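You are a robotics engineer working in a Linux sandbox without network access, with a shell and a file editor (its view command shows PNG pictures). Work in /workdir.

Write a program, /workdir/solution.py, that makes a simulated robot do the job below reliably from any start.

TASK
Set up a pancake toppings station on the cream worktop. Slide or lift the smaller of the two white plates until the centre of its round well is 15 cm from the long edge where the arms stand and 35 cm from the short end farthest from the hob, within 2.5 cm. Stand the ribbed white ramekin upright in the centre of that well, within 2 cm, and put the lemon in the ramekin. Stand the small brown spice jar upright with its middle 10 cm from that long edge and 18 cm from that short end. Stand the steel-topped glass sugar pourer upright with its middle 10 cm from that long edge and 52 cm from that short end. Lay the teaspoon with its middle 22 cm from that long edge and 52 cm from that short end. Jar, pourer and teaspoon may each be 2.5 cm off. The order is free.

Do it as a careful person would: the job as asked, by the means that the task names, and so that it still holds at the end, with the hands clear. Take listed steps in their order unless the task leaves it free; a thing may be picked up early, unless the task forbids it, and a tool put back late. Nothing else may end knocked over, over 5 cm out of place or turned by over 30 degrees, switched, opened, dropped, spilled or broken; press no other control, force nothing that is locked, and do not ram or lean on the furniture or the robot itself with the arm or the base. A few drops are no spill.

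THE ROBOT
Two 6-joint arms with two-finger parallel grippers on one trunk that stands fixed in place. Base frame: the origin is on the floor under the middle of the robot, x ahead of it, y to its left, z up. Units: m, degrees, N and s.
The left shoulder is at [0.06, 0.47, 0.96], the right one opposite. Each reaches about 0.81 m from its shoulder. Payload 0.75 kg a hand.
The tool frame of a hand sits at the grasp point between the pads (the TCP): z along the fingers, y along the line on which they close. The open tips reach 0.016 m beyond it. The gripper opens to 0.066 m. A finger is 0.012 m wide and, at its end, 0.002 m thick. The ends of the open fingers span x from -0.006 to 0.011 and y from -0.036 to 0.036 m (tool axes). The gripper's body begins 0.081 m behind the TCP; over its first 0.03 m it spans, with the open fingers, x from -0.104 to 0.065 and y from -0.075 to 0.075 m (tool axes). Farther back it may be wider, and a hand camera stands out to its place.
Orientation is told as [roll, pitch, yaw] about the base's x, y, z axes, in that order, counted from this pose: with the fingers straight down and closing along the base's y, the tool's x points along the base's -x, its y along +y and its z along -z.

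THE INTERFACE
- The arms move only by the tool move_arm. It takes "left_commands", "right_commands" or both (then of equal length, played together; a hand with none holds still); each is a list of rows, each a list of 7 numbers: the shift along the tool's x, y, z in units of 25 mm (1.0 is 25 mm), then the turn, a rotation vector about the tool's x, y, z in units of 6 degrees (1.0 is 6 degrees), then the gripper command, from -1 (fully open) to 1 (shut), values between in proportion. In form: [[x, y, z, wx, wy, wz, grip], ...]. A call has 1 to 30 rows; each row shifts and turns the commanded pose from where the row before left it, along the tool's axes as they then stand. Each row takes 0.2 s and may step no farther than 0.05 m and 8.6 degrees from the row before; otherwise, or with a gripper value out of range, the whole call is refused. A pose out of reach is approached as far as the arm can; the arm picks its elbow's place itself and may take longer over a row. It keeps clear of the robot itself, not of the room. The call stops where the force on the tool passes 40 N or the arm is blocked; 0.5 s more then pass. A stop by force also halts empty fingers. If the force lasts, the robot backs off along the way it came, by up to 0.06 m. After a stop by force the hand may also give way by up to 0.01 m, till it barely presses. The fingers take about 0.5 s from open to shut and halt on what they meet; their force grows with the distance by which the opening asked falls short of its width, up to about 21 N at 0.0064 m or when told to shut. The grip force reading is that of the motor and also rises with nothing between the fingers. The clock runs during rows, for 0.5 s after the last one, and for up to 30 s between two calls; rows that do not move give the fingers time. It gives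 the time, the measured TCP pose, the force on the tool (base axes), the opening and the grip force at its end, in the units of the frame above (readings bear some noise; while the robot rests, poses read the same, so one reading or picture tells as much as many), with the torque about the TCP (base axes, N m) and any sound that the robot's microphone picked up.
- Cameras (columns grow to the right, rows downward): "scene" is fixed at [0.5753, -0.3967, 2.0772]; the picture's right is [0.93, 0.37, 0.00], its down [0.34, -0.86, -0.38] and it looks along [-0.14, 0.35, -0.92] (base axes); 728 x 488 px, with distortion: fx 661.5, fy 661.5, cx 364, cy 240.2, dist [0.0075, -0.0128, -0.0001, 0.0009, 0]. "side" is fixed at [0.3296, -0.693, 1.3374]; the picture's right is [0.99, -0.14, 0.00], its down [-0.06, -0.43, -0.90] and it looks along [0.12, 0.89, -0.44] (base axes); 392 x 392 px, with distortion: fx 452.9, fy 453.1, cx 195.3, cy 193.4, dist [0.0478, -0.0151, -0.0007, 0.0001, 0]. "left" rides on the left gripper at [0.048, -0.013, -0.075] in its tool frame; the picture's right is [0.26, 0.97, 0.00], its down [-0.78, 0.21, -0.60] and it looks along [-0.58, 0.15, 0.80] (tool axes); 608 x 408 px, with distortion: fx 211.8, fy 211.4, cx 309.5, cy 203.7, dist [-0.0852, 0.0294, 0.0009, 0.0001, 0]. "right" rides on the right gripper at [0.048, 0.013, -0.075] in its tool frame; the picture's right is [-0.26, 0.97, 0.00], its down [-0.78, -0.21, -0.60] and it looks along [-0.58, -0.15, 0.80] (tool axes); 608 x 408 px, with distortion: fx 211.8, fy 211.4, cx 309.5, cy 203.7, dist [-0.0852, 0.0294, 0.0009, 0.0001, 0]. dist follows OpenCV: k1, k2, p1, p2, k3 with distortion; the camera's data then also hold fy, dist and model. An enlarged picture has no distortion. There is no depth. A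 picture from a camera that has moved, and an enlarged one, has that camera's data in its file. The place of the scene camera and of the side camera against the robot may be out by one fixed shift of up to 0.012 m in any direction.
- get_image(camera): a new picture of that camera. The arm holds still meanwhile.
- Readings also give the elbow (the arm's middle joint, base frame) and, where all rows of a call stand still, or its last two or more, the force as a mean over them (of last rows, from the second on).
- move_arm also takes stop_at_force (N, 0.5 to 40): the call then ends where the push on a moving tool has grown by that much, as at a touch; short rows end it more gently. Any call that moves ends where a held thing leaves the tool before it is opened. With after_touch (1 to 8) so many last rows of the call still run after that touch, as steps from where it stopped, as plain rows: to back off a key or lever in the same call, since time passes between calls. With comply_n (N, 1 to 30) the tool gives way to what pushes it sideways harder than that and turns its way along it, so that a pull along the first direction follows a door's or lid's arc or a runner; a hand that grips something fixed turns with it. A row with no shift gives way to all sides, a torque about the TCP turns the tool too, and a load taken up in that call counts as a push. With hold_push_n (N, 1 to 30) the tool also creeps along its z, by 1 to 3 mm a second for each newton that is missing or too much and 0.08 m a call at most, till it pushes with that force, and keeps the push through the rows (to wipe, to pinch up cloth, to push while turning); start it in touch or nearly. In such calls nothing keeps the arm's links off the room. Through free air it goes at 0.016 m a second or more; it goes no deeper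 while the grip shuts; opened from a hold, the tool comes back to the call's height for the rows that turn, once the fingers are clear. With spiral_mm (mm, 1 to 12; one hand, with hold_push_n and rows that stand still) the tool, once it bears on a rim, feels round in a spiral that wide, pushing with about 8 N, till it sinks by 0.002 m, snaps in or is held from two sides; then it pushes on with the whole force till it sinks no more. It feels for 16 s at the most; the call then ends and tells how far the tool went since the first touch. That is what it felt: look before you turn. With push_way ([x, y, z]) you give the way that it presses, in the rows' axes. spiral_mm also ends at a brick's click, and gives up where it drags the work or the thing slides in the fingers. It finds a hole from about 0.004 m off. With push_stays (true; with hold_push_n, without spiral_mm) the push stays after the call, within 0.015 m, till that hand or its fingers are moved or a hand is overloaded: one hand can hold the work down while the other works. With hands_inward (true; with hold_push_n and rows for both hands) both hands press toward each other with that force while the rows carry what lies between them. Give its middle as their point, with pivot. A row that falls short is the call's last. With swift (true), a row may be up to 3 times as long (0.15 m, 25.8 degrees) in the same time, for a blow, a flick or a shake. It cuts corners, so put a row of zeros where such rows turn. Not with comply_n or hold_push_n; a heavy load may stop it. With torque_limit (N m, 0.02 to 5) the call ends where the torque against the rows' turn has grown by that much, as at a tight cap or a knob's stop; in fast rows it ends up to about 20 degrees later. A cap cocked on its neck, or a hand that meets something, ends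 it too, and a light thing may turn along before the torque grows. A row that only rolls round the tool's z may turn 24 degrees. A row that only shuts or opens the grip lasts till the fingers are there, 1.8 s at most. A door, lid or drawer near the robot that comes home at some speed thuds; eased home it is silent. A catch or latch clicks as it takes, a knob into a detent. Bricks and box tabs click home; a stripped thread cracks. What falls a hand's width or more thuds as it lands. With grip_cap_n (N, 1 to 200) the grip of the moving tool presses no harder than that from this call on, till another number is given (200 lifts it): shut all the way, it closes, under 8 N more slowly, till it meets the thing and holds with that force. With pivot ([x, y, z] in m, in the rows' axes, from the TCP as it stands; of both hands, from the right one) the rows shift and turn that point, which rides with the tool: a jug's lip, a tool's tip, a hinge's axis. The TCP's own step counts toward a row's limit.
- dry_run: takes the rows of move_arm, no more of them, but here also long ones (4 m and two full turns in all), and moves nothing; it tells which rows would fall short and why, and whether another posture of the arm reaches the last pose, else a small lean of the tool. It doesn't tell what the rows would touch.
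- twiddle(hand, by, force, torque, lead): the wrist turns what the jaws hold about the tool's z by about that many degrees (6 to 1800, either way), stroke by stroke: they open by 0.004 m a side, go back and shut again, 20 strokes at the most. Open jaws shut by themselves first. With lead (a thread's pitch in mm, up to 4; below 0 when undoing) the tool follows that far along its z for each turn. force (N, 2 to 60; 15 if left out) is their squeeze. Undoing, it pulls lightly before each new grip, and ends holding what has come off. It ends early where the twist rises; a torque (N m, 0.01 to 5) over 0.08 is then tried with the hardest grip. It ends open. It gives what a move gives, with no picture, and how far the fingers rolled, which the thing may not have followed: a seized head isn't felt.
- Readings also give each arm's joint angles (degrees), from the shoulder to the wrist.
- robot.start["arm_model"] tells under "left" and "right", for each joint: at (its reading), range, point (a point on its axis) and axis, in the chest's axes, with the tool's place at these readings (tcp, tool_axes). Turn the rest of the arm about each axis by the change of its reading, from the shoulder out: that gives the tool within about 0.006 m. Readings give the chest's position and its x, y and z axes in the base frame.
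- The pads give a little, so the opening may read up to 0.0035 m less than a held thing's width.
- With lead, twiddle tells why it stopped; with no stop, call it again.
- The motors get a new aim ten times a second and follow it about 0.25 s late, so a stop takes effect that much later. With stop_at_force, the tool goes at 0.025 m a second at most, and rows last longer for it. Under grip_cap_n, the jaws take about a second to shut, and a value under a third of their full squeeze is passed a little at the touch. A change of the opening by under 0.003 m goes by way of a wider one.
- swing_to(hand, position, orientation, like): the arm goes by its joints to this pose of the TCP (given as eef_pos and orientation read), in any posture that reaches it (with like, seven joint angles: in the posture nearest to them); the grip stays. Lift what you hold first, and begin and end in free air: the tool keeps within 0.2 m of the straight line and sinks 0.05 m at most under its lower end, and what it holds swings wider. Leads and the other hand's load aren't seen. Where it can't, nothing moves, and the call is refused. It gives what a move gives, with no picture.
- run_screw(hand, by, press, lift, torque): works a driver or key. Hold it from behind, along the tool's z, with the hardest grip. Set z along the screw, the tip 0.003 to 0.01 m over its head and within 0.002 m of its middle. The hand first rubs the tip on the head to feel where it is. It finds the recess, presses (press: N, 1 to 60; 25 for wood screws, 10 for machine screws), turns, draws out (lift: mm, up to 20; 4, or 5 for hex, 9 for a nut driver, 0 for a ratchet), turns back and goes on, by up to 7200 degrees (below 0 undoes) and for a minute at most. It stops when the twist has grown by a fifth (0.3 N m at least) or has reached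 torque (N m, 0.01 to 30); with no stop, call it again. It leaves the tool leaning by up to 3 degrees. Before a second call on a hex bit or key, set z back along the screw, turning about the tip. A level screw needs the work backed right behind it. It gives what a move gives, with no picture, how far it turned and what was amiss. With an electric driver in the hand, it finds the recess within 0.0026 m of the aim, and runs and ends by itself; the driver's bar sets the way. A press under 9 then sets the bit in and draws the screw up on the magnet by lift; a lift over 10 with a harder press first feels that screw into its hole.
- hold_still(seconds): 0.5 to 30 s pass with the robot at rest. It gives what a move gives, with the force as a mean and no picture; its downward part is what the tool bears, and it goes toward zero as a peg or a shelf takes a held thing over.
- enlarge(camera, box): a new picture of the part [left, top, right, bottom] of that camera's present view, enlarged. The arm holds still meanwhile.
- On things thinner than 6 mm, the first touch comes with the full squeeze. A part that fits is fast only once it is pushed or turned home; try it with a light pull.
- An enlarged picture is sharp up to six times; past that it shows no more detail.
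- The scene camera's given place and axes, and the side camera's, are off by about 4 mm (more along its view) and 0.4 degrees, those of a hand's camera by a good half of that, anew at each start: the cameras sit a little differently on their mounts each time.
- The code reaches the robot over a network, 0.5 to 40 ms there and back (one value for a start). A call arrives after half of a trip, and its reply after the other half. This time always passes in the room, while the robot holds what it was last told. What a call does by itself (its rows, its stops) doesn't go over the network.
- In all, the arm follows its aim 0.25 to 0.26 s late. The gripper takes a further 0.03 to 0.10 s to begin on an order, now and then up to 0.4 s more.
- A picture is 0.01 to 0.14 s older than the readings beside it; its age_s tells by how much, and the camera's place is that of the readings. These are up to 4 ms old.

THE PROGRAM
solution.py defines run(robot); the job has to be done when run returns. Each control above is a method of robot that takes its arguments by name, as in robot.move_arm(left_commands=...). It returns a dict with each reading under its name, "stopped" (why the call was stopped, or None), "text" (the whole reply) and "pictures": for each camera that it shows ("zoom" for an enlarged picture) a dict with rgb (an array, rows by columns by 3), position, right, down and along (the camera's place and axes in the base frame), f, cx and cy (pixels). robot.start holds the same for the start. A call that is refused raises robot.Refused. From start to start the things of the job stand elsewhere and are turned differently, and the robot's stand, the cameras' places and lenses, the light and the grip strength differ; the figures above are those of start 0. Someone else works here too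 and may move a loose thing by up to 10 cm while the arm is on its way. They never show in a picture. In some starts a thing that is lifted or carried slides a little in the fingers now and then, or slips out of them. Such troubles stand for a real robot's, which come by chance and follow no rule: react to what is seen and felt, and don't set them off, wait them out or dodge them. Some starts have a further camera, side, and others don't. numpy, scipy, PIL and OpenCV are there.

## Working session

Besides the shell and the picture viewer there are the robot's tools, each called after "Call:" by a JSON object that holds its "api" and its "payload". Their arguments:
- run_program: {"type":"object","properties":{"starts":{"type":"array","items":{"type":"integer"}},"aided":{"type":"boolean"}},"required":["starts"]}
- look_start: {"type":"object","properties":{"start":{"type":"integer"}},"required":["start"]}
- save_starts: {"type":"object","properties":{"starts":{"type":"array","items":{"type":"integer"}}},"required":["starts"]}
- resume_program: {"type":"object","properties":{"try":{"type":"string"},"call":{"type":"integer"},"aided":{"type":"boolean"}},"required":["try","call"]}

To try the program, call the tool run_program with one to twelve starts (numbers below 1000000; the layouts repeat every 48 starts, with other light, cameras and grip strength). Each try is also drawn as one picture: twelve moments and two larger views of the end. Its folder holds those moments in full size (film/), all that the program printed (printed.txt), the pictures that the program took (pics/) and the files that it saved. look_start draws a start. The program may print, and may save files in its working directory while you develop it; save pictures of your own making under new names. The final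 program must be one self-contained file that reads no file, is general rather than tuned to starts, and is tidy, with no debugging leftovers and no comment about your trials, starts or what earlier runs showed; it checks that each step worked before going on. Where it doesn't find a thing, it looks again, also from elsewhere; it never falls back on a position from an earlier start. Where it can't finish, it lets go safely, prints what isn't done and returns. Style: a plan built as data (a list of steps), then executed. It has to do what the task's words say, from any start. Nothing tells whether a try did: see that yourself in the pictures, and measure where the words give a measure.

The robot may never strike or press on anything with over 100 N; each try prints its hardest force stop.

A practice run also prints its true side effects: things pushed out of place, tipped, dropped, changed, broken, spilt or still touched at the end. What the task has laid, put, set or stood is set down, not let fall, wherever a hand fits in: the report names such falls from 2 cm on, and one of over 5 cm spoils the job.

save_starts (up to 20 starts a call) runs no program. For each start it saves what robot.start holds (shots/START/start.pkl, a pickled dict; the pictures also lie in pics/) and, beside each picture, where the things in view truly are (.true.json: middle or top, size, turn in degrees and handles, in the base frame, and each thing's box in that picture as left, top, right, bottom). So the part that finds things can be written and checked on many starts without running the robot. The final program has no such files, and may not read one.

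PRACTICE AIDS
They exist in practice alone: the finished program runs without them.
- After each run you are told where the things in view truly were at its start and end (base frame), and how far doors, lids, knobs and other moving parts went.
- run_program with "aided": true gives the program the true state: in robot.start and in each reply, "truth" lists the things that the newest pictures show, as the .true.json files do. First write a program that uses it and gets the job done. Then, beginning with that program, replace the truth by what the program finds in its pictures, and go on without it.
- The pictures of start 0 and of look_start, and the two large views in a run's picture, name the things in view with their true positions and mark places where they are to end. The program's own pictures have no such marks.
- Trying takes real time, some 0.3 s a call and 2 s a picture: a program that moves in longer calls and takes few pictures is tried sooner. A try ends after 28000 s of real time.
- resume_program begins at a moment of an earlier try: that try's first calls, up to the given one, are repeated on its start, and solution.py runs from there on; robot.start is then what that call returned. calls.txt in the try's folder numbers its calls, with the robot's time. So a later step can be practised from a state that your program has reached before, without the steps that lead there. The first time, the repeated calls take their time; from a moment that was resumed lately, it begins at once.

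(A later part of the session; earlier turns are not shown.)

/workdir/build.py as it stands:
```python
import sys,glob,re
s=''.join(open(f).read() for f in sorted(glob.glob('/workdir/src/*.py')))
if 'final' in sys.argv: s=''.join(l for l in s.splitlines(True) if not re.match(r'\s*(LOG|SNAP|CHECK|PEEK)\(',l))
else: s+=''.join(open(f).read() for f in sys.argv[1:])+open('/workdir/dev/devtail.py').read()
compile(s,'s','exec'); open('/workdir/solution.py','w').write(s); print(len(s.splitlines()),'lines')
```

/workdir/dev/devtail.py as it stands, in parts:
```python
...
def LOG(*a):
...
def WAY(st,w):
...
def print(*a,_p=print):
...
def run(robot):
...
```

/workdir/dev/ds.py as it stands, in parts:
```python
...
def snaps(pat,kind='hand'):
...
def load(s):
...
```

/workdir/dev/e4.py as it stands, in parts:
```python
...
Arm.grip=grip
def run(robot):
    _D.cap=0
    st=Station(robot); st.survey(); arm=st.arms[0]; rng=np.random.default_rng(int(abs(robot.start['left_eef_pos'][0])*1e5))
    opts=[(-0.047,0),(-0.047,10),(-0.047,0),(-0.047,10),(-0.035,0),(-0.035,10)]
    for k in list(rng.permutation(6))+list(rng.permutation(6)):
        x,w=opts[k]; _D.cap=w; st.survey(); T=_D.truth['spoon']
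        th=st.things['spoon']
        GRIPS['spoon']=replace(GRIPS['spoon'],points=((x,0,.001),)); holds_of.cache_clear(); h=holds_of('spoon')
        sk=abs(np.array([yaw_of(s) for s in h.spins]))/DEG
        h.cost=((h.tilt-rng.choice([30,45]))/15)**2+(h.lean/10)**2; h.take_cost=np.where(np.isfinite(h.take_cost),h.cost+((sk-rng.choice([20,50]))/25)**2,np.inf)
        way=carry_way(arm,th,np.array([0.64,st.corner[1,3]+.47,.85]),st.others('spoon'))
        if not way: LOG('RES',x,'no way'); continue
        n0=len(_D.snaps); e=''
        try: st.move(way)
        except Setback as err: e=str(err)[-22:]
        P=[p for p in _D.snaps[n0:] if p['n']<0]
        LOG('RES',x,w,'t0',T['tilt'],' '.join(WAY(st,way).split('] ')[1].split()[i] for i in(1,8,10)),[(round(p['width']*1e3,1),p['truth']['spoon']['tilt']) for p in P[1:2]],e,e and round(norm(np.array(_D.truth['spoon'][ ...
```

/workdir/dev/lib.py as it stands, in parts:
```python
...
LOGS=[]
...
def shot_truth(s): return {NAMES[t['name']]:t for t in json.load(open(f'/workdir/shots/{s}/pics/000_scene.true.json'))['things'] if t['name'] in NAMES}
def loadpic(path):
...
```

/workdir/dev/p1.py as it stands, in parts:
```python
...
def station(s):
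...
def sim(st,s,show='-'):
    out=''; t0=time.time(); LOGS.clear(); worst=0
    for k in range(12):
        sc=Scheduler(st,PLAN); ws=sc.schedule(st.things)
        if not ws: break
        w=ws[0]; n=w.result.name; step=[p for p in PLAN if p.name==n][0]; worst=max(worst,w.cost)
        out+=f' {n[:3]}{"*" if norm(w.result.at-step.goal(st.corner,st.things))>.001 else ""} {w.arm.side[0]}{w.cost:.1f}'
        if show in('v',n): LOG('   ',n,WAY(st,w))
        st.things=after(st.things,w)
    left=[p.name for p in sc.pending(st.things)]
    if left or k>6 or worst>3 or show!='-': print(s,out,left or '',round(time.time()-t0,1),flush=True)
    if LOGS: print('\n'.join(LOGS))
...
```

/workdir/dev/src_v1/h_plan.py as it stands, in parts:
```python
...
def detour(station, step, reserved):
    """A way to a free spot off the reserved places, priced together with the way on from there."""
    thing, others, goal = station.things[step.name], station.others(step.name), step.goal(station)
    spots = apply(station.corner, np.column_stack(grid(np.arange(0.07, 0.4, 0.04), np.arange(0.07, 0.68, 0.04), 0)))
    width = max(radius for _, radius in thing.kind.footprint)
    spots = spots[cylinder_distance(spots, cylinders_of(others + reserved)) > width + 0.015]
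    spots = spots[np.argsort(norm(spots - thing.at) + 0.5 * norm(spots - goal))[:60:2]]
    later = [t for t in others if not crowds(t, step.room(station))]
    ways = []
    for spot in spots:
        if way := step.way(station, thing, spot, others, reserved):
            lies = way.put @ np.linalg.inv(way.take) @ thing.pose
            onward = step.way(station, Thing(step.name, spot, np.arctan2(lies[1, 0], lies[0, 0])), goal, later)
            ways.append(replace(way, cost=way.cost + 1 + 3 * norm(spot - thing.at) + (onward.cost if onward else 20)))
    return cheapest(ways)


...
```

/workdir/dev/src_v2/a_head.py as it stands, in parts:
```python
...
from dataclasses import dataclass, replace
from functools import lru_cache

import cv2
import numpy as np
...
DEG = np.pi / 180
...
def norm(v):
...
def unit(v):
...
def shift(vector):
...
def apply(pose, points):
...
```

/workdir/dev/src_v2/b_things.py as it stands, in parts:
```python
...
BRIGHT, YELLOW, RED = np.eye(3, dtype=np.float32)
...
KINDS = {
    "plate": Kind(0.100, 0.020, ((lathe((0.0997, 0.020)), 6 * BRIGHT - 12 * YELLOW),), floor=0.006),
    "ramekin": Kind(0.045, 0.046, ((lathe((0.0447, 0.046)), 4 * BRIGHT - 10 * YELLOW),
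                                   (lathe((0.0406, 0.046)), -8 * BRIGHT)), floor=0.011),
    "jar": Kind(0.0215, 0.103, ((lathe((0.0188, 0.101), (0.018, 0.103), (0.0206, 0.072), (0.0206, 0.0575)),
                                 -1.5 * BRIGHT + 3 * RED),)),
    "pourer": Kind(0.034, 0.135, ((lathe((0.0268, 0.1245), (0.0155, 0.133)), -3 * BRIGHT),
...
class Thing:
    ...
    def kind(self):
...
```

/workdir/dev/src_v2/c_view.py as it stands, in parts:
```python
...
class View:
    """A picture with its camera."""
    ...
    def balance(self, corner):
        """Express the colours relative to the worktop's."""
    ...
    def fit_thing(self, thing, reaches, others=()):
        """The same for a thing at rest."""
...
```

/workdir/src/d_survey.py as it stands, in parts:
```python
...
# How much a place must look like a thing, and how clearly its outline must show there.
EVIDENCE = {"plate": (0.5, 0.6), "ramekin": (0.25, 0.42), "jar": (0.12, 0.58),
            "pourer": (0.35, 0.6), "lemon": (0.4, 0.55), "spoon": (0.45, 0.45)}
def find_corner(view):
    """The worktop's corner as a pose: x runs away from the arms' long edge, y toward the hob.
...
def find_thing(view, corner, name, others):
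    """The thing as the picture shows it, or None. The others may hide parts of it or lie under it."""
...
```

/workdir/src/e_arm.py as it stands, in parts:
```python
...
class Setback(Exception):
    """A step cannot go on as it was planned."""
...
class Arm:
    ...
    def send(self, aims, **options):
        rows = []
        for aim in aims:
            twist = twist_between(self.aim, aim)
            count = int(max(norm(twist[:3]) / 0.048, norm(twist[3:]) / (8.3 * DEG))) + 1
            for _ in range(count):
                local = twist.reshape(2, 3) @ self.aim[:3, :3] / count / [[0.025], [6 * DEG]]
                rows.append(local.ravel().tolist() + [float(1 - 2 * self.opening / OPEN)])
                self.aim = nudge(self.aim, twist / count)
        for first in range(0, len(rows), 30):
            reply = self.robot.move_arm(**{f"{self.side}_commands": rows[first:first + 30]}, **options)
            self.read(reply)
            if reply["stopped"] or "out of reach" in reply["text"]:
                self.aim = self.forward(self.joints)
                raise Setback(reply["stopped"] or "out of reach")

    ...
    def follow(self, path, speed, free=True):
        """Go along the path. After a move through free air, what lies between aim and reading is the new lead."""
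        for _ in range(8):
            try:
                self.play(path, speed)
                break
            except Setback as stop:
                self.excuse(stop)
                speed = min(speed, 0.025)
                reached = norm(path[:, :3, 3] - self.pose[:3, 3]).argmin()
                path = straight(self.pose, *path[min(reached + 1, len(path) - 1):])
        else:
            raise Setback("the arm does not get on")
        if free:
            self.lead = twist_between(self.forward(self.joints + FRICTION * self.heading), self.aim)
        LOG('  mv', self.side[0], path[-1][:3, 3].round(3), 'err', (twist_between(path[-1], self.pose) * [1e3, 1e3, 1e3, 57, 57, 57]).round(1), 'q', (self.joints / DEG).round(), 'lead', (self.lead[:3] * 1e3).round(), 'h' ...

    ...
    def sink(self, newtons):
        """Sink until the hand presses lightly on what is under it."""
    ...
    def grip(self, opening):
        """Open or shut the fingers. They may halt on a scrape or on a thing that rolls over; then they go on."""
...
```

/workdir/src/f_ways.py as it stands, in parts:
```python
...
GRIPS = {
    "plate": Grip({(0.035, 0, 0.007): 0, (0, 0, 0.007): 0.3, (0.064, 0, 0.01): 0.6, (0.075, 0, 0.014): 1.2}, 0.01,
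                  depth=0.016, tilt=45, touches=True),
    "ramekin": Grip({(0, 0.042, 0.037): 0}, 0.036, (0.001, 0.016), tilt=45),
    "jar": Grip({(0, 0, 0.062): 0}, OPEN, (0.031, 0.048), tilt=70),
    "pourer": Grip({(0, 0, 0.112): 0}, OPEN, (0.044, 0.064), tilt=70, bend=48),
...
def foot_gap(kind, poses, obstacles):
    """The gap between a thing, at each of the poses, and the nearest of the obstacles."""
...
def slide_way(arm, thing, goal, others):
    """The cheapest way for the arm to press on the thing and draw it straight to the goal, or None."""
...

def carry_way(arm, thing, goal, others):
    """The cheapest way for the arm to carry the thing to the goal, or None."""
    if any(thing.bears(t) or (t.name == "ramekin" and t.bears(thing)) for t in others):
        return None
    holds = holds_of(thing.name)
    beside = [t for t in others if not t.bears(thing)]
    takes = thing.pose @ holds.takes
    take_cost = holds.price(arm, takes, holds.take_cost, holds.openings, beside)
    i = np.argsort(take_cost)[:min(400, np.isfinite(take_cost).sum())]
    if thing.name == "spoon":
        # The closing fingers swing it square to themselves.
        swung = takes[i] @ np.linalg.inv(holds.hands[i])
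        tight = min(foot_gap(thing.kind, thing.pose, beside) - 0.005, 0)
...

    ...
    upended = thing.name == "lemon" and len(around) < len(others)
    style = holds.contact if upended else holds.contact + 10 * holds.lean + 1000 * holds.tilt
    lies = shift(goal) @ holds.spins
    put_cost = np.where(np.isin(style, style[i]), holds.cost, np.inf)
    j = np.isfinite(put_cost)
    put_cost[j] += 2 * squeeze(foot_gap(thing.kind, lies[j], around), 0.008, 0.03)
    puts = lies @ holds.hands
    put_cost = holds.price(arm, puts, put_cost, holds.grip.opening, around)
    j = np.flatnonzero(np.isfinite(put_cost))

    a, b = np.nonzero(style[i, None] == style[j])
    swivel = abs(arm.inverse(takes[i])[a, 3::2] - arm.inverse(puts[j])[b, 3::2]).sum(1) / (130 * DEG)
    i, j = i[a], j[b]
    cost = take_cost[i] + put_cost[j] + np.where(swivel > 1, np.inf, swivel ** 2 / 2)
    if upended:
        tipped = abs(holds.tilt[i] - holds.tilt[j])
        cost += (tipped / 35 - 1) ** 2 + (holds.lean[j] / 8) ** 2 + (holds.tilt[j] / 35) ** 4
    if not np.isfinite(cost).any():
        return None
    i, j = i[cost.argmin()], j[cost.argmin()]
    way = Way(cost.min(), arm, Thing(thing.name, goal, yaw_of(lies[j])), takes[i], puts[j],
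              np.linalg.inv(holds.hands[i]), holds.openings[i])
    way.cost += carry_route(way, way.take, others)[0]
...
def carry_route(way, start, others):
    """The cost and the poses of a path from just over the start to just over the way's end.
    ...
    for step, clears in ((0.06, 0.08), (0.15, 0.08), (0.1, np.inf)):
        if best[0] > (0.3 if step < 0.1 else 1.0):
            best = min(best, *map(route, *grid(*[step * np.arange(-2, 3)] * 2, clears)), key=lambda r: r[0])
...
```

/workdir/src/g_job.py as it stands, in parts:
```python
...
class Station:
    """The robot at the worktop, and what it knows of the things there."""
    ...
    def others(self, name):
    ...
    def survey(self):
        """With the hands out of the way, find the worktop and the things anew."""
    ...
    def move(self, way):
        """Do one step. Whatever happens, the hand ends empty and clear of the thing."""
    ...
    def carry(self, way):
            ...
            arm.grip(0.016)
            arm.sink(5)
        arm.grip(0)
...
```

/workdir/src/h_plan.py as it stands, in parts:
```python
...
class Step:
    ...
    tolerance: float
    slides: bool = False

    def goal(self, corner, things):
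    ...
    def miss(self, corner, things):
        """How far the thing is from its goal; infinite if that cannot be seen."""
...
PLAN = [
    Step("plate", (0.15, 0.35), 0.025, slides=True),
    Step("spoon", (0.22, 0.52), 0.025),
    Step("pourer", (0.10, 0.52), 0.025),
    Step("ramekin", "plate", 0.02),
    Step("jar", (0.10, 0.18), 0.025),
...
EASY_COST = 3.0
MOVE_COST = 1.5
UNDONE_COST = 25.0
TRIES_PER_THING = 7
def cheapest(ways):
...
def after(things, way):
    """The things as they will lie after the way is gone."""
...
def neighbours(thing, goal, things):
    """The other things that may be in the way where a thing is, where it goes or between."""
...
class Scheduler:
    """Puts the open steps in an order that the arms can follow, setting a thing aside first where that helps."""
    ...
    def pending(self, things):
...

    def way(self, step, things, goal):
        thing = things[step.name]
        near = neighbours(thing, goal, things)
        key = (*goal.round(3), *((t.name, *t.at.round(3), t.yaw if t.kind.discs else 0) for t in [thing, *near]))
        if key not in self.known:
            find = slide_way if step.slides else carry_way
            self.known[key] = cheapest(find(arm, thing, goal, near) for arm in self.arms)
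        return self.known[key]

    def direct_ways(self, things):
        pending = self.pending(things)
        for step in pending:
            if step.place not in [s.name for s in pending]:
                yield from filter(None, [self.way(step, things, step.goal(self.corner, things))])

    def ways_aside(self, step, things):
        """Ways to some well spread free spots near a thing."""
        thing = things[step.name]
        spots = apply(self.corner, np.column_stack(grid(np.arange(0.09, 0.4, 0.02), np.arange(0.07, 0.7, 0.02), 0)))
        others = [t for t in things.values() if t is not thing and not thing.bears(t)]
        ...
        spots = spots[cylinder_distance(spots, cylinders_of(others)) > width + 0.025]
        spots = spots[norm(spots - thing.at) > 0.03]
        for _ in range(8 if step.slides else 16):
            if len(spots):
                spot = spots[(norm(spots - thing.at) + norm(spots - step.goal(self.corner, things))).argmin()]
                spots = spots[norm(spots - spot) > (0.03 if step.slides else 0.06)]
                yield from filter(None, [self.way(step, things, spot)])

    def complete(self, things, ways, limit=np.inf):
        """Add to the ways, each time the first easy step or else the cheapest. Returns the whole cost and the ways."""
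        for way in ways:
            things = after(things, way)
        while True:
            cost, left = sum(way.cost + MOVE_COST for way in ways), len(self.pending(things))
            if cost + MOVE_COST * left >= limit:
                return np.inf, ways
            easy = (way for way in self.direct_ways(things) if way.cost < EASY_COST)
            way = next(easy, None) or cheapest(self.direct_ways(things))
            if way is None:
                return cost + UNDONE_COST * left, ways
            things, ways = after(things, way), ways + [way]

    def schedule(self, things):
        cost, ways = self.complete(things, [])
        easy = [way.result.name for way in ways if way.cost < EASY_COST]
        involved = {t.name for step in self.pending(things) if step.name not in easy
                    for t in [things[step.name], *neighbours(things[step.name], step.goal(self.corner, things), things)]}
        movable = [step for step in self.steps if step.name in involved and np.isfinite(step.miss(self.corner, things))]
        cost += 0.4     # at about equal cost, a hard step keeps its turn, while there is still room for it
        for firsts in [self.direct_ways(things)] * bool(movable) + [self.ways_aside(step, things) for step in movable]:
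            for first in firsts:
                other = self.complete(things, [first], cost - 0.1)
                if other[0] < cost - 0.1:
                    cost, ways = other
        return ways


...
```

```bash
cd /workdir && cat > dev/p3.py <<'EOF'
from p1 import *
st=station(int(sys.argv[1])); sc=Scheduler(st,PLAN); st.things=after(st.things,next(sc.direct_ways(st.things)))
for w in sc.ways_aside(PLAN[1],st.things):
    T=after(st.things,w); w2=sc.way(PLAN[1],T,PLAN[1].goal(st.corner,T))
    print(WAY(st,w).replace('  ',' '),'yaw',round(w.result.yaw/DEG),'route %.1f'%carry_route(w,w.take,st.others('spoon'))[0],'next',w2 and round(w2.cost,1))
EOF
python3 dev/p3.py 15
```

```text
right cost 6.8 to [0.27 0.27] skew 0 x -2 op 28 | tilt 40 lean 0 q[ 18 -19 27 40 72 -81] | tilt 40 lean 0 q[ 17 -32 53 41 50 -74] yaw -110 route 0.1 next None
right cost 6.5 to [0.33 0.29] skew 0 x -2 op 28 | tilt 45 lean 0 q[ 17 -20 31 46 70 -86] | tilt 45 lean 0 q[ 20 -27 45 36 37 -52] yaw -130 route 0.1 next None
right cost 7.5 to [0.13 0.55] skew 0 x -2 op 28 | tilt 40 lean 0 q[ 18 -19 27 40 72 -81] | tilt 40 lean 0 q[ 52 -24 36  8 38 -13] yaw -120 route 0.5 next 0.7
right cost 7.4 to [0.25 0.21] skew 0 x -2 op 28 | tilt 40 lean 0 q[ 18 -19 27 40 72 -81] | tilt 40 lean 0 q[ 18 -47 81 38 23 -53] yaw -140 route 0.1 next None
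```

```bash
cd /workdir && ls runs/009_start3; grep -il -E 'fell|fall|drop' runs/*/*.txt | head; grep -h -B12 'left the tool' runs/009*/log.txt | grep -E 'peek|left the' | cut -c1-120 | head -20
```

```text
calls.txt
film
film.png
log.txt
pics
printed.txt
snaps.pkl
solution.py
runs/003_start0/printed.txt
runs/006_start0/log.txt
runs/006_start1/log.txt
runs/006_start2/log.txt
runs/006_start3/log.txt
 78   117   peek spoon [0.609, 0.085, 0.857] tilt 0 yaw -90.0 [0.85, 0.864] hand [0.608 0.137 0.867] w 0.0473
 81   122 STOPPED stopped in row 4 (left hand): the held thing left the tool; the commanded pose is now the measured one
 84   126   peek spoon [0.634, 0.091, 0.857] tilt 18 yaw -52.0 [0.846, 0.869] hand [0.589 0.163 0.963] w 0.0278
 87   131 SETBACK stopped in row 4 (left hand): the held thing left the tool; the commanded pose is now the measured one
184   308   peek ramekin [0.415, -0.231, 0.873] tilt 0 yaw -147.0 [0.85, 0.896] hand [ 0.375 -0.21   0.89 ] w 0.0357
187   311   peek ramekin [0.412, -0.229, 0.889] tilt 1 yaw -149.0 [0.865, 0.912] hand [ 0.377 -0.208  0.907] w 0.0047
188   314 STOPPED stopped in row 10 (right hand): the held thing left the tool; the commanded pose is now the measured o
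191   318   peek ramekin [0.419, -0.204, 0.873] tilt 0 yaw -155.0 [0.85, 0.896] hand [ 0.395 -0.156  0.995] w 0.036
194   322 SETBACK stopped in row 10 (right hand): the held thing left the tool; the commanded pose is now the measured o
208   341   peek ramekin [0.419, -0.204, 0.873] tilt 0 yaw -155.0 [0.85, 0.896] hand [ 0.427 -0.246  0.891] w 0.036
211   344   peek ramekin [0.422, -0.207, 0.885] tilt 3 yaw -160.0 [0.86, 0.911] hand [ 0.427 -0.248  0.905] w 0.0057
212   347 STOPPED stopped in row 13 (right hand): the held thing left the tool; the commanded pose is now the measured o
215   351   peek ramekin [0.446, -0.142, 0.873] tilt 0 yaw -151.0 [0.85, 0.896] hand [ 0.449 -0.128  0.99 ] w 0.036
218   356 SETBACK stopped in row 13 (right hand): the held thing left the tool; the commanded pose is now the measured o
151   254   peek spoon [0.498, 0.146, 0.857] tilt 13 yaw -100.0 [0.847, 0.868] hand [0.505 0.194 0.866] w 0.0349
153   257 STOPPED stopped in row 5 (left hand): the held thing left the tool; the commanded pose is now the measured one
156   261   peek spoon [0.489, 0.146, 0.857] tilt 18 yaw -97.0 [0.846, 0.869] hand [0.506 0.213 0.944] w 0.0278
159   266 SETBACK stopped in row 5 (left hand): the held thing left the tool; the commanded pose is now the measured one
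198   322   peek spoon [0.499, 0.144, 0.857] tilt 5 yaw -87.0 [0.849, 0.865] hand [0.497 0.196 0.867] w 0.0355
200   326 STOPPED stopped in row 5 (left hand): the held thing left the tool; the commanded pose is now the measured one
```

```bash
cd /workdir && cat > /tmp/e.py <<'EOF'
import sys; sys.path.append('dev'); from ed import *
rep('f','''    style = holds.contact if upended else holds.contact + 10 * holds.lean + 1000 * holds.tilt
    lies = shift(goal) @ holds.spins
    put_cost = np.where(np.isin(style, style[i]), holds.cost, np.inf)
''','''    # The hand's tilt may change on the way, too, with the spoon, which gives in the fingers as it is laid down.
    tipping = 90 if upended else 15 if thing.name == "spoon" else 0
    style = holds.tilt + 200 * holds.contact + (0 if upended else 2000 * holds.lean)
    lies = shift(goal) @ holds.spins
    put_cost = np.where(np.isin(style, style[i, None] + np.arange(-tipping, tipping + 1, 5)), holds.cost, np.inf)
''')
rep('f','''    j = np.flatnonzero(np.isfinite(put_cost))

    a, b = np.nonzero(style[i, None] == style[j])
''','''    j = np.flatnonzero(np.isfinite(put_cost))

    a, b = np.nonzero(abs(style[i, None] - style[j]) <= tipping)
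''')
rep('f','''    if upended:
        tipped = abs(holds.tilt[i] - holds.tilt[j])
        cost += (tipped / 35 - 1) ** 2 + (holds.lean[j] / 8) ** 2 + (holds.tilt[j] / 35) ** 4
''','''    tipped = abs(holds.tilt[i] - holds.tilt[j])
    if upended:
        cost += (tipped / 35 - 1) ** 2 + (holds.lean[j] / 8) ** 2 + (holds.tilt[j] / 35) ** 4
    else:
        cost += tipped / 10
''')
sub('h','    def schedule(self','def run(','''    def openings(self, things, hard, widely):
        """Ways that may make the hard steps easier: another order, or setting their things or neighbours aside."""
        names = {step.name for step in hard}
        if widely:
            names |= {t.name for s in hard for t in neighbours(things[s.name], s.goal(self.corner, things), things)}
            yield from (way for way in self.direct_ways(things) if way.result.name in names)
        for step in self.steps:
            if step.name in names and np.isfinite(step.miss(self.corner, things)):
                yield from self.ways_aside(step, things)

    def schedule(self, things):
        """The ways to go, in order. Where a step is hard, other openings are tried: of one way, then of two."""
        cost, ways = self.complete(things, [])
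        easy = [way.result.name for way in ways if way.cost < EASY_COST]
        hard = [step for step in self.pending(things) if step.name not in easy]
        firsts = list(self.openings(things, hard, True))
        pairs = ([first, second] for first in sorted(firsts, key=lambda way: way.cost)[:14]
                 for second in self.openings(after(things, first), hard, False))
        cost += 0.4     # at about equal cost, a hard step keeps its turn, while there is still room for it
        for opening in chain(([first] for first in firsts), pairs):
            if len(opening) > 1 and cost < UNDONE_COST and max(way.cost for way in ways) < 1.5 * EASY_COST:
                break
            other = self.complete(things, opening, cost - 0.1)
            if other[0] < cost - 0.1:
                cost, ways = other
        return ways


''')
rep('h','UNDONE_COST = 25.0','UNDONE_COST = 40.0')
rep('h','''        spots = spots[norm(spots - thing.at) > 0.03]
''','''        spots = spots[np.min([norm(spots - arm.shoulder) for arm in self.arms], axis=0) < 0.68]
        spots = spots[norm(spots - thing.at) > 0.03]
''')
rep('a','from functools import lru_cache\n','from functools import lru_cache\nfrom itertools import chain\n')
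rep('b','-1.5 * BRIGHT + 3 * RED','-BRIGHT + 4.5 * RED')
rep('d','"jar": (0.12, 0.58)','"jar": (0.12, 0.5)')
rep('e','''                speed = min(speed, 0.025)
''','''                speed = max(speed, 0.08)
''')
rep('e','''        for _ in range(8):
            try:
                self.play''','''        for _ in range(15):
            try:
                self.play''')
EOF
python3 /tmp/e.py; python3 build.py;  (OMP_NUM_THREADS=1 python3 dev/p1.py - 10 15 21 3 > /tmp/pa.txt & OMP_NUM_THREADS=1 python3 dev/p1.py - 12 28 16 25 > /tmp/pb.txt; wait; sort -n /tmp/pa.txt /tmp/pb.txt)
```

```text
1465 lines
3  pla r0.1 pou l0.0 spo l3.9 ram r0.3 jar r0.1 lem r0.9  19.0
10  pla* l0.0 spo* l6.0 pla l0.8 spo l0.5 pou l0.6 ram r0.8 jar r0.0 lem r2.1  57.3
12  spo* l6.4 pla r0.2 spo l0.2 pou l0.3 ram r0.3 jar r0.0 lem r1.0  39.9
15  pla* r0.1 spo* r3.3 pla r0.1 spo l0.9 pou l2.8 ram r0.3 jar r0.0 lem r1.1  20.8
16  jar* r0.0 pla* r0.0 spo r2.8 pla r0.3 pou l2.3 ram r0.3 jar r0.0 lem r0.9  72.3
21  pla* r0.1 pla* r0.0 spo* l4.4 pla r0.2 pou l0.2 ram r0.3 jar r0.0 lem r1.1  72.7
25  pla l0.4 pou l0.4 spo l4.5 ram r0.5 jar r0.1 lem r1.6  59.7
28  pla* r0.2 spo* l4.1 pla r0.2 pou l0.3 ram r0.3 jar r0.0 lem r1.0  31.5
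```

```bash
cd /workdir && cat > /tmp/e.py <<'EOF'
import sys; sys.path.append('dev'); from ed import *
rep('f','''def carry_way(arm, thing, goal, others):
    """The cheapest way for the arm to carry the thing to the goal, or None."""''','''def carry_way(arm, thing, goal, others, taker=None):
    """The cheapest way for the arm to carry the thing to the goal, or None. The taker is to pick it up from there."""''')
rep('f','''    puts = lies @ holds.hands
''','''    if taker and holds.grip.skew:
        put_cost += 6 * (lies[:, :2, 1] @ unit((goal - taker.shoulder)[:2])) ** 6
    puts = lies @ holds.hands
''')
rep('h','''            find = slide_way if step.slides else carry_way
            self.known[key] = cheapest(find(arm, thing, goal, near) for arm in self.arms)
''','''            end = step.goal(self.corner, things)
            taker = min(self.arms, key=lambda arm: norm(arm.shoulder - end)) if norm(goal - end) > 0.001 else None
            self.known[key] = cheapest(carry_way(arm, thing, goal, near, taker) if GRIPS[step.name].held
                                       else slide_way(arm, thing, goal, near) for arm in self.arms)
''')
rep('h','''        spots = spots[norm(spots - thing.at) > 0.03]
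''','''        spots = spots[np.minimum(norm(spots - thing.at), norm(spots - goal)) > 0.03]
''')
rep('h','''        thing = things[step.name]
        spots =''','''        thing, goal = things[step.name], step.goal(self.corner, things)
        count, spacing = (16, 0.06) if GRIPS[step.name].held else (8, 0.035)
        spots =''')
rep('h','range(8 if step.slides else 16)','range(count)')
rep('h','(0.03 if step.slides else 0.06)','spacing')
rep('h','norm(spots - step.goal(self.corner, things))','norm(spots - goal)')
rep('h','    slides: bool = False\n','')
rep('h',', slides=True','')
rep('h','''    def schedule(self, things):
        """The ways to go, in order. Where a step is hard, other openings are tried: of one way, then of two."""
''','''    def resume(self, things, earlier):
        """An earlier schedule, fitted to how the things now lie. None if it has become much harder."""
        ways, now = [], things
        for old in earlier:
            step = next((s for s in self.steps if s.name == old.result.name), None)
            if step is None or np.isinf(step.miss(self.corner, now)):
                return None
            goal = step.goal(self.corner, now)
            aside = norm((goal - old.result.at)[:2]) > 0.028
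            way = self.way(step, now, old.result.at if aside else goal)
            if not way or way.cost > old.cost + 2 or not (aside or step in self.ready(now)):
                return None
            ways, now = ways + [way], after(now, way)
        return None if self.pending(now) else ways

    def schedule(self, things):
        """The ways to go, in order. Where a step is hard, other openings are tried: of one way, then of two."""
''')
sub('h','    def direct_ways','    def ways_aside','''    def direct_ways(self, things):
        return filter(None, (self.way(step, things, step.goal(self.corner, things)) for step in self.ready(things)))

''')
rep('h','''    def way(self, step''','''    def ready(self, things):
        """The pending steps that do not wait for a dish."""
        pending = self.pending(things)
        return [step for step in pending if step.place not in [s.name for s in pending]]

    def way(self, step''')
sub('h','def run(',None,'''def run(robot):
    station = Station(robot)
    tries = {step.name: 0 for step in PLAN}
    ways = []
    for _ in range(30):
        try:
            station.survey()
            scheduler = Scheduler(station, [step for step in PLAN if tries[step.name] < TRIES_PER_THING])
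            ways = scheduler.resume(station.things, ways) or scheduler.schedule(station.things)
            if not ways:
                break
            LOG('STEP', ways[0].result.name, WAY(station, ways[0]))
            tries[ways[0].result.name] += 1
            station.move(ways[0])
            ways = ways[1:]
        except (Setback, robot.Refused) as trouble:
            LOG('SETBACK', trouble)
            print(f"Looking again: {trouble}.")
    for step in PLAN:
        if step.miss(station.corner, station.things) > step.tolerance:
            print(f"Not done: the {step.name} is not at its place.")
''')
rep('dev/p1.py','ws=sc.schedule(st.things)','ws=sc.resume(st.things,ws[1:]) or sc.schedule(st.things)')
rep('dev/p1.py','worst=0\n','worst=0; ws=[]; rng=np.random.default_rng(1)\n')
rep('dev/p1.py','        st.things=after(st.things,w)\n','        st.things=after(st.things,replace(w,result=replace(w.result,at=w.result.at+rng.normal(size=3)*[.003,.003,0])))\n')
EOF
python3 /tmp/e.py; python3 build.py;  (OMP_NUM_THREADS=1 python3 dev/p1.py - 10 15 21 3 > /tmp/pa.txt & OMP_NUM_THREADS=1 python3 dev/p1.py - 12 28 16 25 > /tmp/pb.txt; wait; sort -n /tmp/pa.txt /tmp/pb.txt)
```

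```text
1488 lines
3  pla r0.1 pou l0.0 ram r0.3 jar r0.1 lem r0.9 spo l3.9  8.1
10  pla* l0.0 spo* l6.2 pla l0.8 spo l0.5 pou l0.5 ram r0.8 jar r0.0 lem r2.1  34.2
12  spo* l6.5 pla r0.2 spo l0.4 pou l0.9 ram r0.3 jar r0.0 lem r1.0  42.3
15  pla* r0.1 spo* r6.8 pla r0.2 spo l0.3 pou l2.8 ram r0.3 jar r0.0 lem r1.1  43.2
16  jar* r0.0 pla* r0.0 spo r2.7 pla r0.2 pou l2.3 ram r0.3 jar r0.0 lem r0.9  64.7
21  pla* r0.1 jar r0.0 spo l8.5 pla r0.1 pou l0.9 ram r0.4 lem r1.1  59.0
25  pla l0.4 pou l0.4 ram r0.5 jar r0.1 lem r1.7 spo l5.0  23.1
28  pla r0.2 pou l0.1 ram r0.3 jar r0.0 lem r1.0 spo l7.7  37.7
```

```bash
cd /workdir && cat > dev/p3.py <<'EOF'
from p1 import *
st=station(int(sys.argv[1])); sc=Scheduler(st,PLAN); S=PLAN[1]
if len(sys.argv)>2: st.things=after(st.things,next(sc.direct_ways(st.things)))
T=st.things; t=T['spoon']; print({n:t.at[:2].round(2).tolist() for n,t in T.items()})
for y in np.arange(-.2,.17,.04):
    o=f'{y:5.2f} '
    for x in np.arange(.40,.61,.04):
        g=np.array([x,y,.85]); w=carry_way(st.arms[1],t,g,neighbours(t,g,T),st.arms[0])
        w2=w and sc.way(S,after(T,w),S.goal(st.corner,T))
        o+=f'{w.cost:4.1f}/{w2.cost if w2 else 99:4.1f}/{w.result.yaw/DEG:4.0f}  ' if w else '  -             '
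    print(o)
EOF
export OMP_NUM_THREADS=1; python3 dev/p3.py 10 > /tmp/pa.txt & python3 dev/p3.py 12 1 > /tmp/pb.txt; wait; cat /tmp/pa.txt /tmp/pb.txt
```

```text
{'plate': [0.46, 0.1], 'ramekin': [0.42, -0.23], 'jar': [0.58, -0.28], 'pourer': [0.52, 0.31], 'lemon': [0.67, -0.29], 'spoon': [0.62, -0.04]}
-0.20   -               -             13.3/99.0/ 130   5.6/99.0/ 150   5.0/99.0/ 150   5.9/99.0/ 160  
-0.16 13.7/99.0/ 160   8.1/99.0/ 140   5.5/99.0/ 160   4.9/99.0/ 160   4.8/99.0/ 170   4.7/99.0/ 170  
-0.12  8.9/ 9.8/ -30   4.4/99.0/ -50   3.8/99.0/ -80   4.0/99.0/ -90   4.8/99.0/ 170   4.7/99.0/-180  
-0.08  7.6/ 5.8/ -50   3.7/ 7.9/ -60   4.2/11.4/ -60   3.7/99.0/ -80   3.9/99.0/ -90   5.0/99.0/ -90  
-0.04  7.5/ 5.5/ -50   5.7/ 7.9/ -40   6.4/ 8.8/-180   5.6/12.2/-180   4.3/99.0/ -90   5.8/99.0/-100  
 0.00   -               -               -               -              6.6/99.0/-100   7.7/99.0/-150  
 0.04   -               -               -               -               -               -             
 0.08   -               -               -               -               -               -             
 0.12   -               -               -               -               -               -             
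 0.16   -               -               -               -               -               -             
{'plate': [0.45, -0.05], 'ramekin': [0.49, -0.22], 'jar': [0.39, -0.31], 'pourer': [0.5, 0.29], 'lemon': [0.69, -0.25], 'spoon': [0.6, -0.07]}
-0.20 10.1/ 7.9/ -70    -               -               -             13.6/99.0/ -40   5.5/99.0/ -90  
-0.16   -               -               -               -              7.8/ 9.5/ -90   5.1/99.0/ -90  
-0.12   -               -               -               -              9.3/99.0/-100   5.0/99.0/-100  
-0.08   -               -               -               -               -              5.5/12.4/-100  
-0.04   -               -               -               -               -              8.9/ 6.4/-100  
 0.00   -               -               -               -               -               -             
 0.04   -               -               -               -               -               -             
 0.08 11.2/ 1.1/-160    -               -               -               -               -             
 0.12  6.9/ 0.4/-100  12.0/ 0.6/-120  15.5/ 0.3/-150    -               -               -             
 0.16  6.8/ 0.3/-100  11.6/ 0.9/-100    -               -               -               -             
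```

```bash
cd /workdir && cat > /tmp/e.py <<'EOF'
import sys; sys.path.append('dev'); from ed import *
rep('h','''        count, spacing = (16, 0.06) if GRIPS[step.name].held else (8, 0.035)
''','')
rep('h','range(count)','range(18)')
rep('h','> spacing','> 0.048')
rep('h','np.arange(0.09, 0.4, 0.02)','np.arange(0.085, 0.4, 0.02)')
sub('h','    def direct_ways','    def ways_aside','''    def direct_way(self, step, things, without=()):
        return self.way(step, {n: t for n, t in things.items() if n not in without}, step.goal(self.corner, things))

    def hinders(self, names, step, things):
        """Whether the step would be easier without these other things."""
        way, freed = self.direct_way(step, things), self.direct_way(step, things, set(names) - {step.name, step.place})
        return freed is not None and (way is None or freed.cost < way.cost - 0.7)

    def next_way(self, things):
        """For the first step that gains nothing by waiting, or else for the cheapest."""
        waiting = []
        for step in self.ready(things):
            way = self.direct_way(step, things)
            if way and (way.cost < EASY_COST or not self.hinders([s.name for s in self.pending(things)], step, things)):
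                return way
            waiting.append(way)
        return cheapest(waiting)

''')
sub('h','    def complete','    def resume','''    def complete(self, things, ways, limit=np.inf):
        """Add the remaining steps to the ways. Returns the whole cost and the ways."""
        for way in ways:
            things = after(things, way)
        while True:
            cost, left = sum(way.cost + MOVE_COST for way in ways), len(self.pending(things))
            if cost + MOVE_COST * left >= limit:
                return np.inf, ways
            way = self.next_way(things)
            if way is None:
                return cost + UNDONE_COST * left, ways
            things, ways = after(things, way), ways + [way]

    def openings(self, things, hard):
        """First ways that may ease the hard steps: they move the things of these steps, or what hinders them."""
        names = {step.name for step in hard}
        for step in hard:
            thing = things[step.name]
            near = neighbours(thing, step.goal(self.corner, things), things)
            names |= {t.name for t in near
                      if foot_gap(thing.kind, thing.pose, [t]) < 0.08 or self.hinders([t.name], step, things)}
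        for step in self.steps:
            if step.name in names and np.isfinite(step.miss(self.corner, things)):
                if step in self.ready(things):
                    yield from filter(None, [self.direct_way(step, things)])
                yield from self.ways_aside(step, things)

''')
sub('h','        firsts = list(','        for opening in','''        firsts = sorted(self.openings(things, hard), key=lambda way: way.cost)
        pairs = ([first, second] for first in firsts[:16] for step in hard
                 for second in self.ways_aside(step, after(things, first)))
''')
EOF
python3 /tmp/e.py; python3 build.py;  (OMP_NUM_THREADS=1 python3 dev/p1.py - 10 15 21 3 > /tmp/pa.txt & OMP_NUM_THREADS=1 python3 dev/p1.py - 12 28 16 25 > /tmp/pb.txt; wait; sort -n /tmp/pa.txt /tmp/pb.txt)
```

```text
1504 lines
3  pla r0.1 pou l0.0 spo l3.9 ram r0.3 jar r0.1 lem r0.9  6.9
10  pou* l0.0 spo* r4.1 spo l4.3 pla r0.7 pou l0.0 ram r0.8 jar r0.0 lem r2.1  12.7
12  pla* r0.1 spo* l3.8 spo l0.5 pla r0.2 pou l0.4 ram r0.3 jar r0.0 lem r1.0  48.2
15  pla* l0.1 spo* r1.6 spo l3.0 pla r0.3 pou l2.8 ram r0.3 jar r0.0 lem r1.1  12.9
16  spo* r1.2 pla r0.1 spo r3.3 pou l2.4 ram r0.3 jar r0.0 lem r0.9  17.3
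21  pla* r0.1 spo l4.5 pla r0.2 pou l1.2 ram r0.3 jar r0.0 lem r1.1  9.2
25  pla l0.4 pou l0.4 spo l5.0 ram r0.5 jar r0.1 lem r1.7  33.8
28  pou* l0.1 spo* l3.6 pla r0.2 spo l0.2 pou l0.3 ram r0.3 jar r0.0 lem r1.0  38.9
```

```bash
cd /workdir && cat > dev/p4.py <<'EOF'
from p1 import *
S=[station(s) for s in range(36)]
def synth(k):
    rng=np.random.default_rng(k); st=station(int(rng.integers(36)))
    while True:
        T={'plate':st.things['plate']}; src=[S[i] for i in rng.integers(36,size=2)]
        if any(abs(o.corner[0,3]-st.corner[0,3])>.01 for o in src): continue
        for n in list(KINDS)[1:]:
            o=src[n in('spoon','pourer')]; t=o.things[n]; T[n]=Thing(n,t.at-o.corner[:3,3]+st.corner[:3,3]+rng.normal(size=3)*[.004,.01,0],rng.uniform(0,6) if n=='lemon' else t.yaw)
        r={n:min(norm((t.at-a.shoulder)[:2]) for a in st.arms) for n,t in T.items()}
        if all(foot_gap(t.kind,t.pose,[o for o in T.values() if o is not t])>.012 and r[n]<R[n]+.01 for n,t in T.items()): break
    st.things=T; return st
R={n:max(min(norm((s.things[n].at-a.shoulder)[:2]) for a in s.arms) for s in S) for n in KINDS}
if __name__=='__main__':
    for k in map(int,sys.argv[2:]): sim(synth(k),k,sys.argv[1])
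EOF
sed -i 's/worst>3 /worst>4.6 /; s/k>6 /k>7 /' dev/p1.py; export OMP_NUM_THREADS=1; timeout 560 python3 dev/p4.py - $(seq 0 29) > /tmp/pa.txt & timeout 560 python3 dev/p4.py - $(seq 30 59) > /tmp/pb.txt; wait; cat /tmp/pa.txt /tmp/pb.txt
```

```text
4  pla* r0.3 spo* r4.5 spo l1.6 pla r0.4 pou l1.1 ram r0.5 jar r0.0 lem r1.9  13.7
```

Call:
{"api": "save_starts", "payload": {"starts": [48,49,50,51,52,53,54,55,56,57,58,59,60,61,62,63,64,65,66,67]}}

```text
shots/48: start.pkl, pics/000_scene.true.json, pics/000_right.true.json, pics/000_left.true.json, pics/000_side.true.json
shots/49: start.pkl, pics/000_scene.true.json, pics/000_right.true.json, pics/000_left.true.json, pics/000_side.true.json
shots/50: start.pkl, pics/000_scene.true.json, pics/000_right.true.json, pics/000_left.true.json, pics/000_side.true.json
shots/51: start.pkl, pics/000_scene.true.json, pics/000_right.true.json, pics/000_left.true.json, pics/000_side.true.json
shots/52: start.pkl, pics/000_scene.true.json, pics/000_right.true.json, pics/000_left.true.json, pics/000_side.true.json
shots/53: start.pkl, pics/000_scene.true.json, pics/000_right.true.json, pics/000_left.true.json, pics/000_side.true.json
shots/54: start.pkl, pics/000_scene.true.json, pics/000_right.true.json, pics/000_left.true.json, pics/000_side.true.json
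shots/55: start.pkl, pics/000_scene.true.json, pics/000_right.true.json, pics/000_left.true.json, pics/000_side.true.json
shots/56: start.pkl, pics/000_scene.true.json, pics/000_right.true.json, pics/000_left.true.json, pics/000_side.true.json
shots/57: start.pkl, pics/000_scene.true.json, pics/000_right.true.json, pics/000_left.true.json, pics/000_side.true.json
shots/58: start.pkl, pics/000_scene.true.json, pics/000_right.true.json, pics/000_left.true.json, pics/000_side.true.json
shots/59: start.pkl, pics/000_scene.true.json, pics/000_right.true.json, pics/000_left.true.json, pics/000_side.true.json
shots/60: start.pkl, pics/000_scene.true.json, pics/000_right.true.json, pics/000_left.true.json, pics/000_side.true.json
shots/61: start.pkl, pics/000_scene.true.json, pics/000_right.true.json, pics/000_left.true.json, pics/000_side.true.json
shots/62: start.pkl, pics/000_scene.true.json, pics/000_right.true.json, pics/000_left.true.json, pics/000_side.true.json
shots/63: start.pkl, pics/000_scene.true.json, pics/000_right.true.json, pics/000_left.true.json, pics/000_side.true.json
shots/64: start.pkl, pics/000_scene.true.json, pics/000_right.true.json, pics/000_left.true.json, pics/000_side.true.json
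shots/65: start.pkl, pics/000_scene.true.json, pics/000_right.true.json, pics/000_left.true.json, pics/000_side.true.json
shots/66: start.pkl, pics/000_scene.true.json, pics/000_right.true.json, pics/000_left.true.json, pics/000_side.true.json
shots/67: start.pkl, pics/000_scene.true.json, pics/000_right.true.json, pics/000_left.true.json, pics/000_side.true.json
```

```bash
cd /workdir; cat > dev/s8.py <<'EOF'
from lib import *
E={n:[] for n in KINDS}
for s in map(int,sys.argv[1:]):
    v=View(loadpic(f'shots/{s}/pics/000_scene.png')); T=shot_truth(s); c=find_corner(v)
    if c is None: print(s,'no corner'); continue
    c0=np.array(shot_truth(s%48)['plate']['centre'][:2])-[.11,.45]; v.balance(c); F={}
    if norm(c[:2,3]-c0)>.03: print(s,'corner off',c[:2,3]-c0); continue
    for n in KINDS:
        LOGS.clear(); t=find_thing(v,c,n,list(F.values()))
        if t: F[n]=t
        if n not in T: continue
        e=(apply(np.linalg.inv(c),t.at[None])[0,:2]-(T[n]['centre'][:2]-c0))*1e3 if t else None
        if t and norm(e)<7: E[n].append([norm(e),v.fit_thing(t,(2,),F.values())[1]])
        else: print(s,n,e if e is None else e.round(),[l.split(']')[1] for l in LOGS])
for n,e in E.items(): e=np.array(e); print(n,len(e),e[:,0].max().round(1),np.sort(e[:,1])[:3].round(2),end='; ')
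EOF
export OMP_NUM_THREADS=1; python3 dev/s8.py $(seq 0 27) > /tmp/pa.txt & python3 dev/s8.py $(seq 28 35) $(seq 48 67) > /tmp/pb.txt; wait; cat /tmp/pa.txt /tmp/pb.txt
```

```text
22 plate None []
plate 27 4.5 [0.76 0.81 0.82]; ramekin 28 1.4 [0.67 0.69 0.7 ]; jar 28 2.5 [0.55 0.67 0.67]; pourer 28 6.3 [0.66 0.71 0.72]; lemon 28 5.7 [0.86 0.86 0.86]; spoon 28 4.1 [0.55 0.64 0.66]; 30 pourer [-3. -7.] [' 0.84 0.81']
33 pourer [-4. -6.] [' 0.65 0.72']
plate 28 4.7 [0.64 0.8  0.82]; ramekin 28 2.0 [0.52 0.64 0.65]; jar 28 2.9 [0.51 0.6  0.64]; pourer 26 4.4 [0.66 0.72 0.76]; lemon 28 5.7 [0.84 0.86 0.86]; spoon 28 4.9 [0.61 0.63 0.66]; 
```

```bash
cd /workdir && cat > dev/s9.py <<'EOF'
from ds import *
V=[]
for s in list(range(36))+list(range(48,68)):
    v=View(loadpic(f'shots/{s}/pics/000_scene.png')); T=shot_truth(s); c=find_corner(v); v.balance(c); c0=np.array(shot_truth(s%48)['plate']['centre'][:2])-[.11,.45]
    v.rgb=None; V.append((v,Thing('jar',apply(c,np.r_[T['jar']['centre'][:2]-c0,0][None])[0])))
Hh=[]; cache={}; TP=[]
for s in snaps('014*'):
    d=os.path.dirname(os.path.dirname(s['file']))
    if d not in cache: cache[d]={int(l.split()[0]):l.split()[3] for l in open(d+'/log.txt') if ' sight ' in l}
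    if cache[d].get(s['n'])=='jar': Hh.append((load(s),[Thing(*t) for t in s['things'] if t[0]=='jar'][0]))
TP=[s for s in snaps('009*','zoom') if s['truth']['jar']['tilt']>45][:1]
for b,r,y in[(1.5,3,0),(1,4.5,0),(0.5,7,0),(0,9,0),(1,9,0),(.5,7,2)]:
    KINDS['jar']=replace(KINDS['jar'],parts=((KINDS['jar'].parts[0][0],-b*BRIGHT+r*RED+y*YELLOW),))
    o=[]
    for D in V,Hh:
        R=np.array([(norm(f.at-t.at)*1e3,sc) for v,t in D for f,sc in [v.fit_thing(t,(5,3,2))]]); o+=[np.percentile(R[:,0],[50,100]).round(1),np.sort(R[:,1])[[0,1,len(R)//2]].round(2)]
    LOGS.clear(); [find_thing(load(s),s['corner'],'jar',[]) for s in TP]
    print(b,r,y,*o,[l.split(']')[1] for l in LOGS])
EOF
python3 dev/s9.py
```

```text
1.5 3 0 [1. 3.] [0.46 0.49 0.75] [0.2 0.5] [0.53 0.57 0.69] [' 0.41 0.43', ' 0.29 0.26']
1 4.5 0 [0.9 2.9] [0.51 0.55 0.77] [0.2 0.4] [0.57 0.57 0.69] [' 0.47 0.5', ' 0.31 0.38']
0.5 7 0 [0.9 2.9] [0.6  0.66 0.84] [0.2 0.4] [0.57 0.59 0.71] [' 0.51 0.59', ' 0.35 0.44']
0 9 0 [0.8 2.8] [0.65 0.73 0.87] [0.2 0.5] [0.54 0.58 0.72] [' 0.53 0.62', ' 0.38 0.45']
1 9 0 [0.9 2.9] [0.71 0.76 0.93] [0.2 0.4] [0.71 0.71 0.83] [' 0.55 0.66', ' 0.39 0.5']
0.5 7 2 [0.8 2.8] [0.67 0.74 0.89] [0.2 0.5] [0.6  0.61 0.78] [' 0.53 0.64', ' 0.38 0.5']
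```

```bash
cd /workdir && python3 - <<'EOF'
import sys; sys.path.append('dev'); from ed import *
rep('b','-BRIGHT + 4.5 * RED','9 * RED - BRIGHT')
rep('d','"jar": (0.12, 0.5)','"jar": (0.12, 0.6)')
EOF
W=150 ./lg '014*start25' 'STEP|STOP|peek|sunk|in hand' 36 67; ./lg '014*start25' STOP; W=150 ./lg '014*start21' 'STEP|STOP|peek|sunk|grip' 125 142;  W=150 ./lg '014*start21' 'STEP|STOP|peek|in hand' 233 250
```

```text
== runs/014_start25
36 STEP pourer left cost 0.7 to [0.11 0.51] skew 40 x 10 op 66 | tilt 40 lean 0 q[-29 -40 48 -9 47 18] | tilt 40 lean 0 q[-35 -73 100 -31 33 50]
47 peek pourer [0.618, 0.141, 0.917] tilt 0 yaw 149.0 [0.85, 0.985] hand [0.622 0.139 0.964] w 0.066
51 in hand [-3 -0 6 -0 -3 0] 0.6
51 peek pourer [0.62, 0.14, 0.936] tilt 0 yaw 149.0 [0.869, 1.004] hand [0.623 0.137 0.982] w 0.053
53 in hand [0 0 1 0 1 -0] 0.57
53 peek pourer [0.549, 0.149, 0.949] tilt 0 yaw 143.0 [0.881, 1.017] hand [0.552 0.147 0.996] w 0.053
55 in hand [-4 1 3 -1 -6 1] 0.62
55 peek pourer [0.477, 0.156, 0.97] tilt 1 yaw 136.0 [0.902, 1.038] hand [0.479 0.155 1.018] w 0.053
57 in hand [1 -0 -1 -0 0 0] 0.6
57 peek pourer [0.409, 0.161, 0.949] tilt 1 yaw 129.0 [0.881, 1.017] hand [0.411 0.16 0.997] w 0.053
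60 sunk 7.2 z 0.9688 [1.2, -1.3, 3.6]
61 sunk 3.0 z 0.9657 [1.1, -1.0, 5.1]
62 sunk 0.0 z 0.9657 [1.7, -2.4, 5.9]
63 peek pourer [0.412, 0.162, 0.918] tilt 0 yaw 129.0 [0.85, 0.986] hand [0.414 0.161 0.966] w 0.053
66 peek pourer [0.411, 0.161, 0.917] tilt 0 yaw 129.0 [0.85, 0.985] hand [0.392 0.204 1.038] w 0.066
== runs/014_start25
85 STOPPED [-9.7, 5.9, 0.0] [0.3, -0.2, 0.3] row 1 (left hand): the force on the tool passed its limit at 40 N 
== runs/014_start21
125 STEP spoon left cost 8.8 to [0.21 0.51] skew -60 x -45 op 60 | tilt 46 lean -10 q[-38 -18 28 -24 41 22] | tilt 46 lean -10 q[-29 -41 73 -55 35 68]
134 grip l 0.0597 -> 0.0599
137 sunk 0.2 z 0.8746 [-16.4, 12.8, 8.3]
138 peek spoon [0.583, -0.059, 0.857] tilt 13 yaw -112.0 [0.847, 0.868] hand [0.598 -0.006 0.875] w 0.0599
140 grip l 0.016 -> 0.0157
141 sunk 0.1 z 0.8708 [3.5, -2.0, 10.0]
142 grip l 0 -> 0.0
== runs/014_start21
233 STEP pourer left cost 0.7 to [0.1 0.52] skew 40 x 10 op 66 | tilt 45 lean 0 q[-20 -41 52 -21 40 32] | tilt 45 lean 0 q[-39 -58 80 -40 36 59]
244 peek pourer [0.659, 0.202, 0.917] tilt 0 yaw 130.0 [0.85, 0.985] hand [0.663 0.201 0.965] w 0.0659
249 in hand [-10 -1 14 0 -7 -0] 0.51
249 peek pourer [0.663, 0.204, 0.943] tilt 1 yaw 131.0 [0.875, 1.011] hand [0.667 0.203 0.99] w 0.0529
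```

```bash
cd /workdir && python3 - <<'EOF'
import sys; sys.path.append('dev'); from ed import *
rep('g','arm.sink(5)','arm.sink(7)')
rep('f','(0.3 if step < 0.1 else 1.0)','(1.0 if step >= 0.1 else 0.05 if kind.height > 0.08 else 0.3)')
rep('e','''            reply = self.robot.move_arm(**{f"{self.side}_commands": rows[first:first + 30]}, **options)
''','''            try:
                reply = self.robot.move_arm(**{f"{self.side}_commands": rows[first:first + 30]}, **options)
            except self.robot.Refused as refusal:
                raise Setback(refusal) from None
''') if 0 else None
EOF
python3 build.py; cp -r src dev/src_v3
```

```text
1504 lines
```

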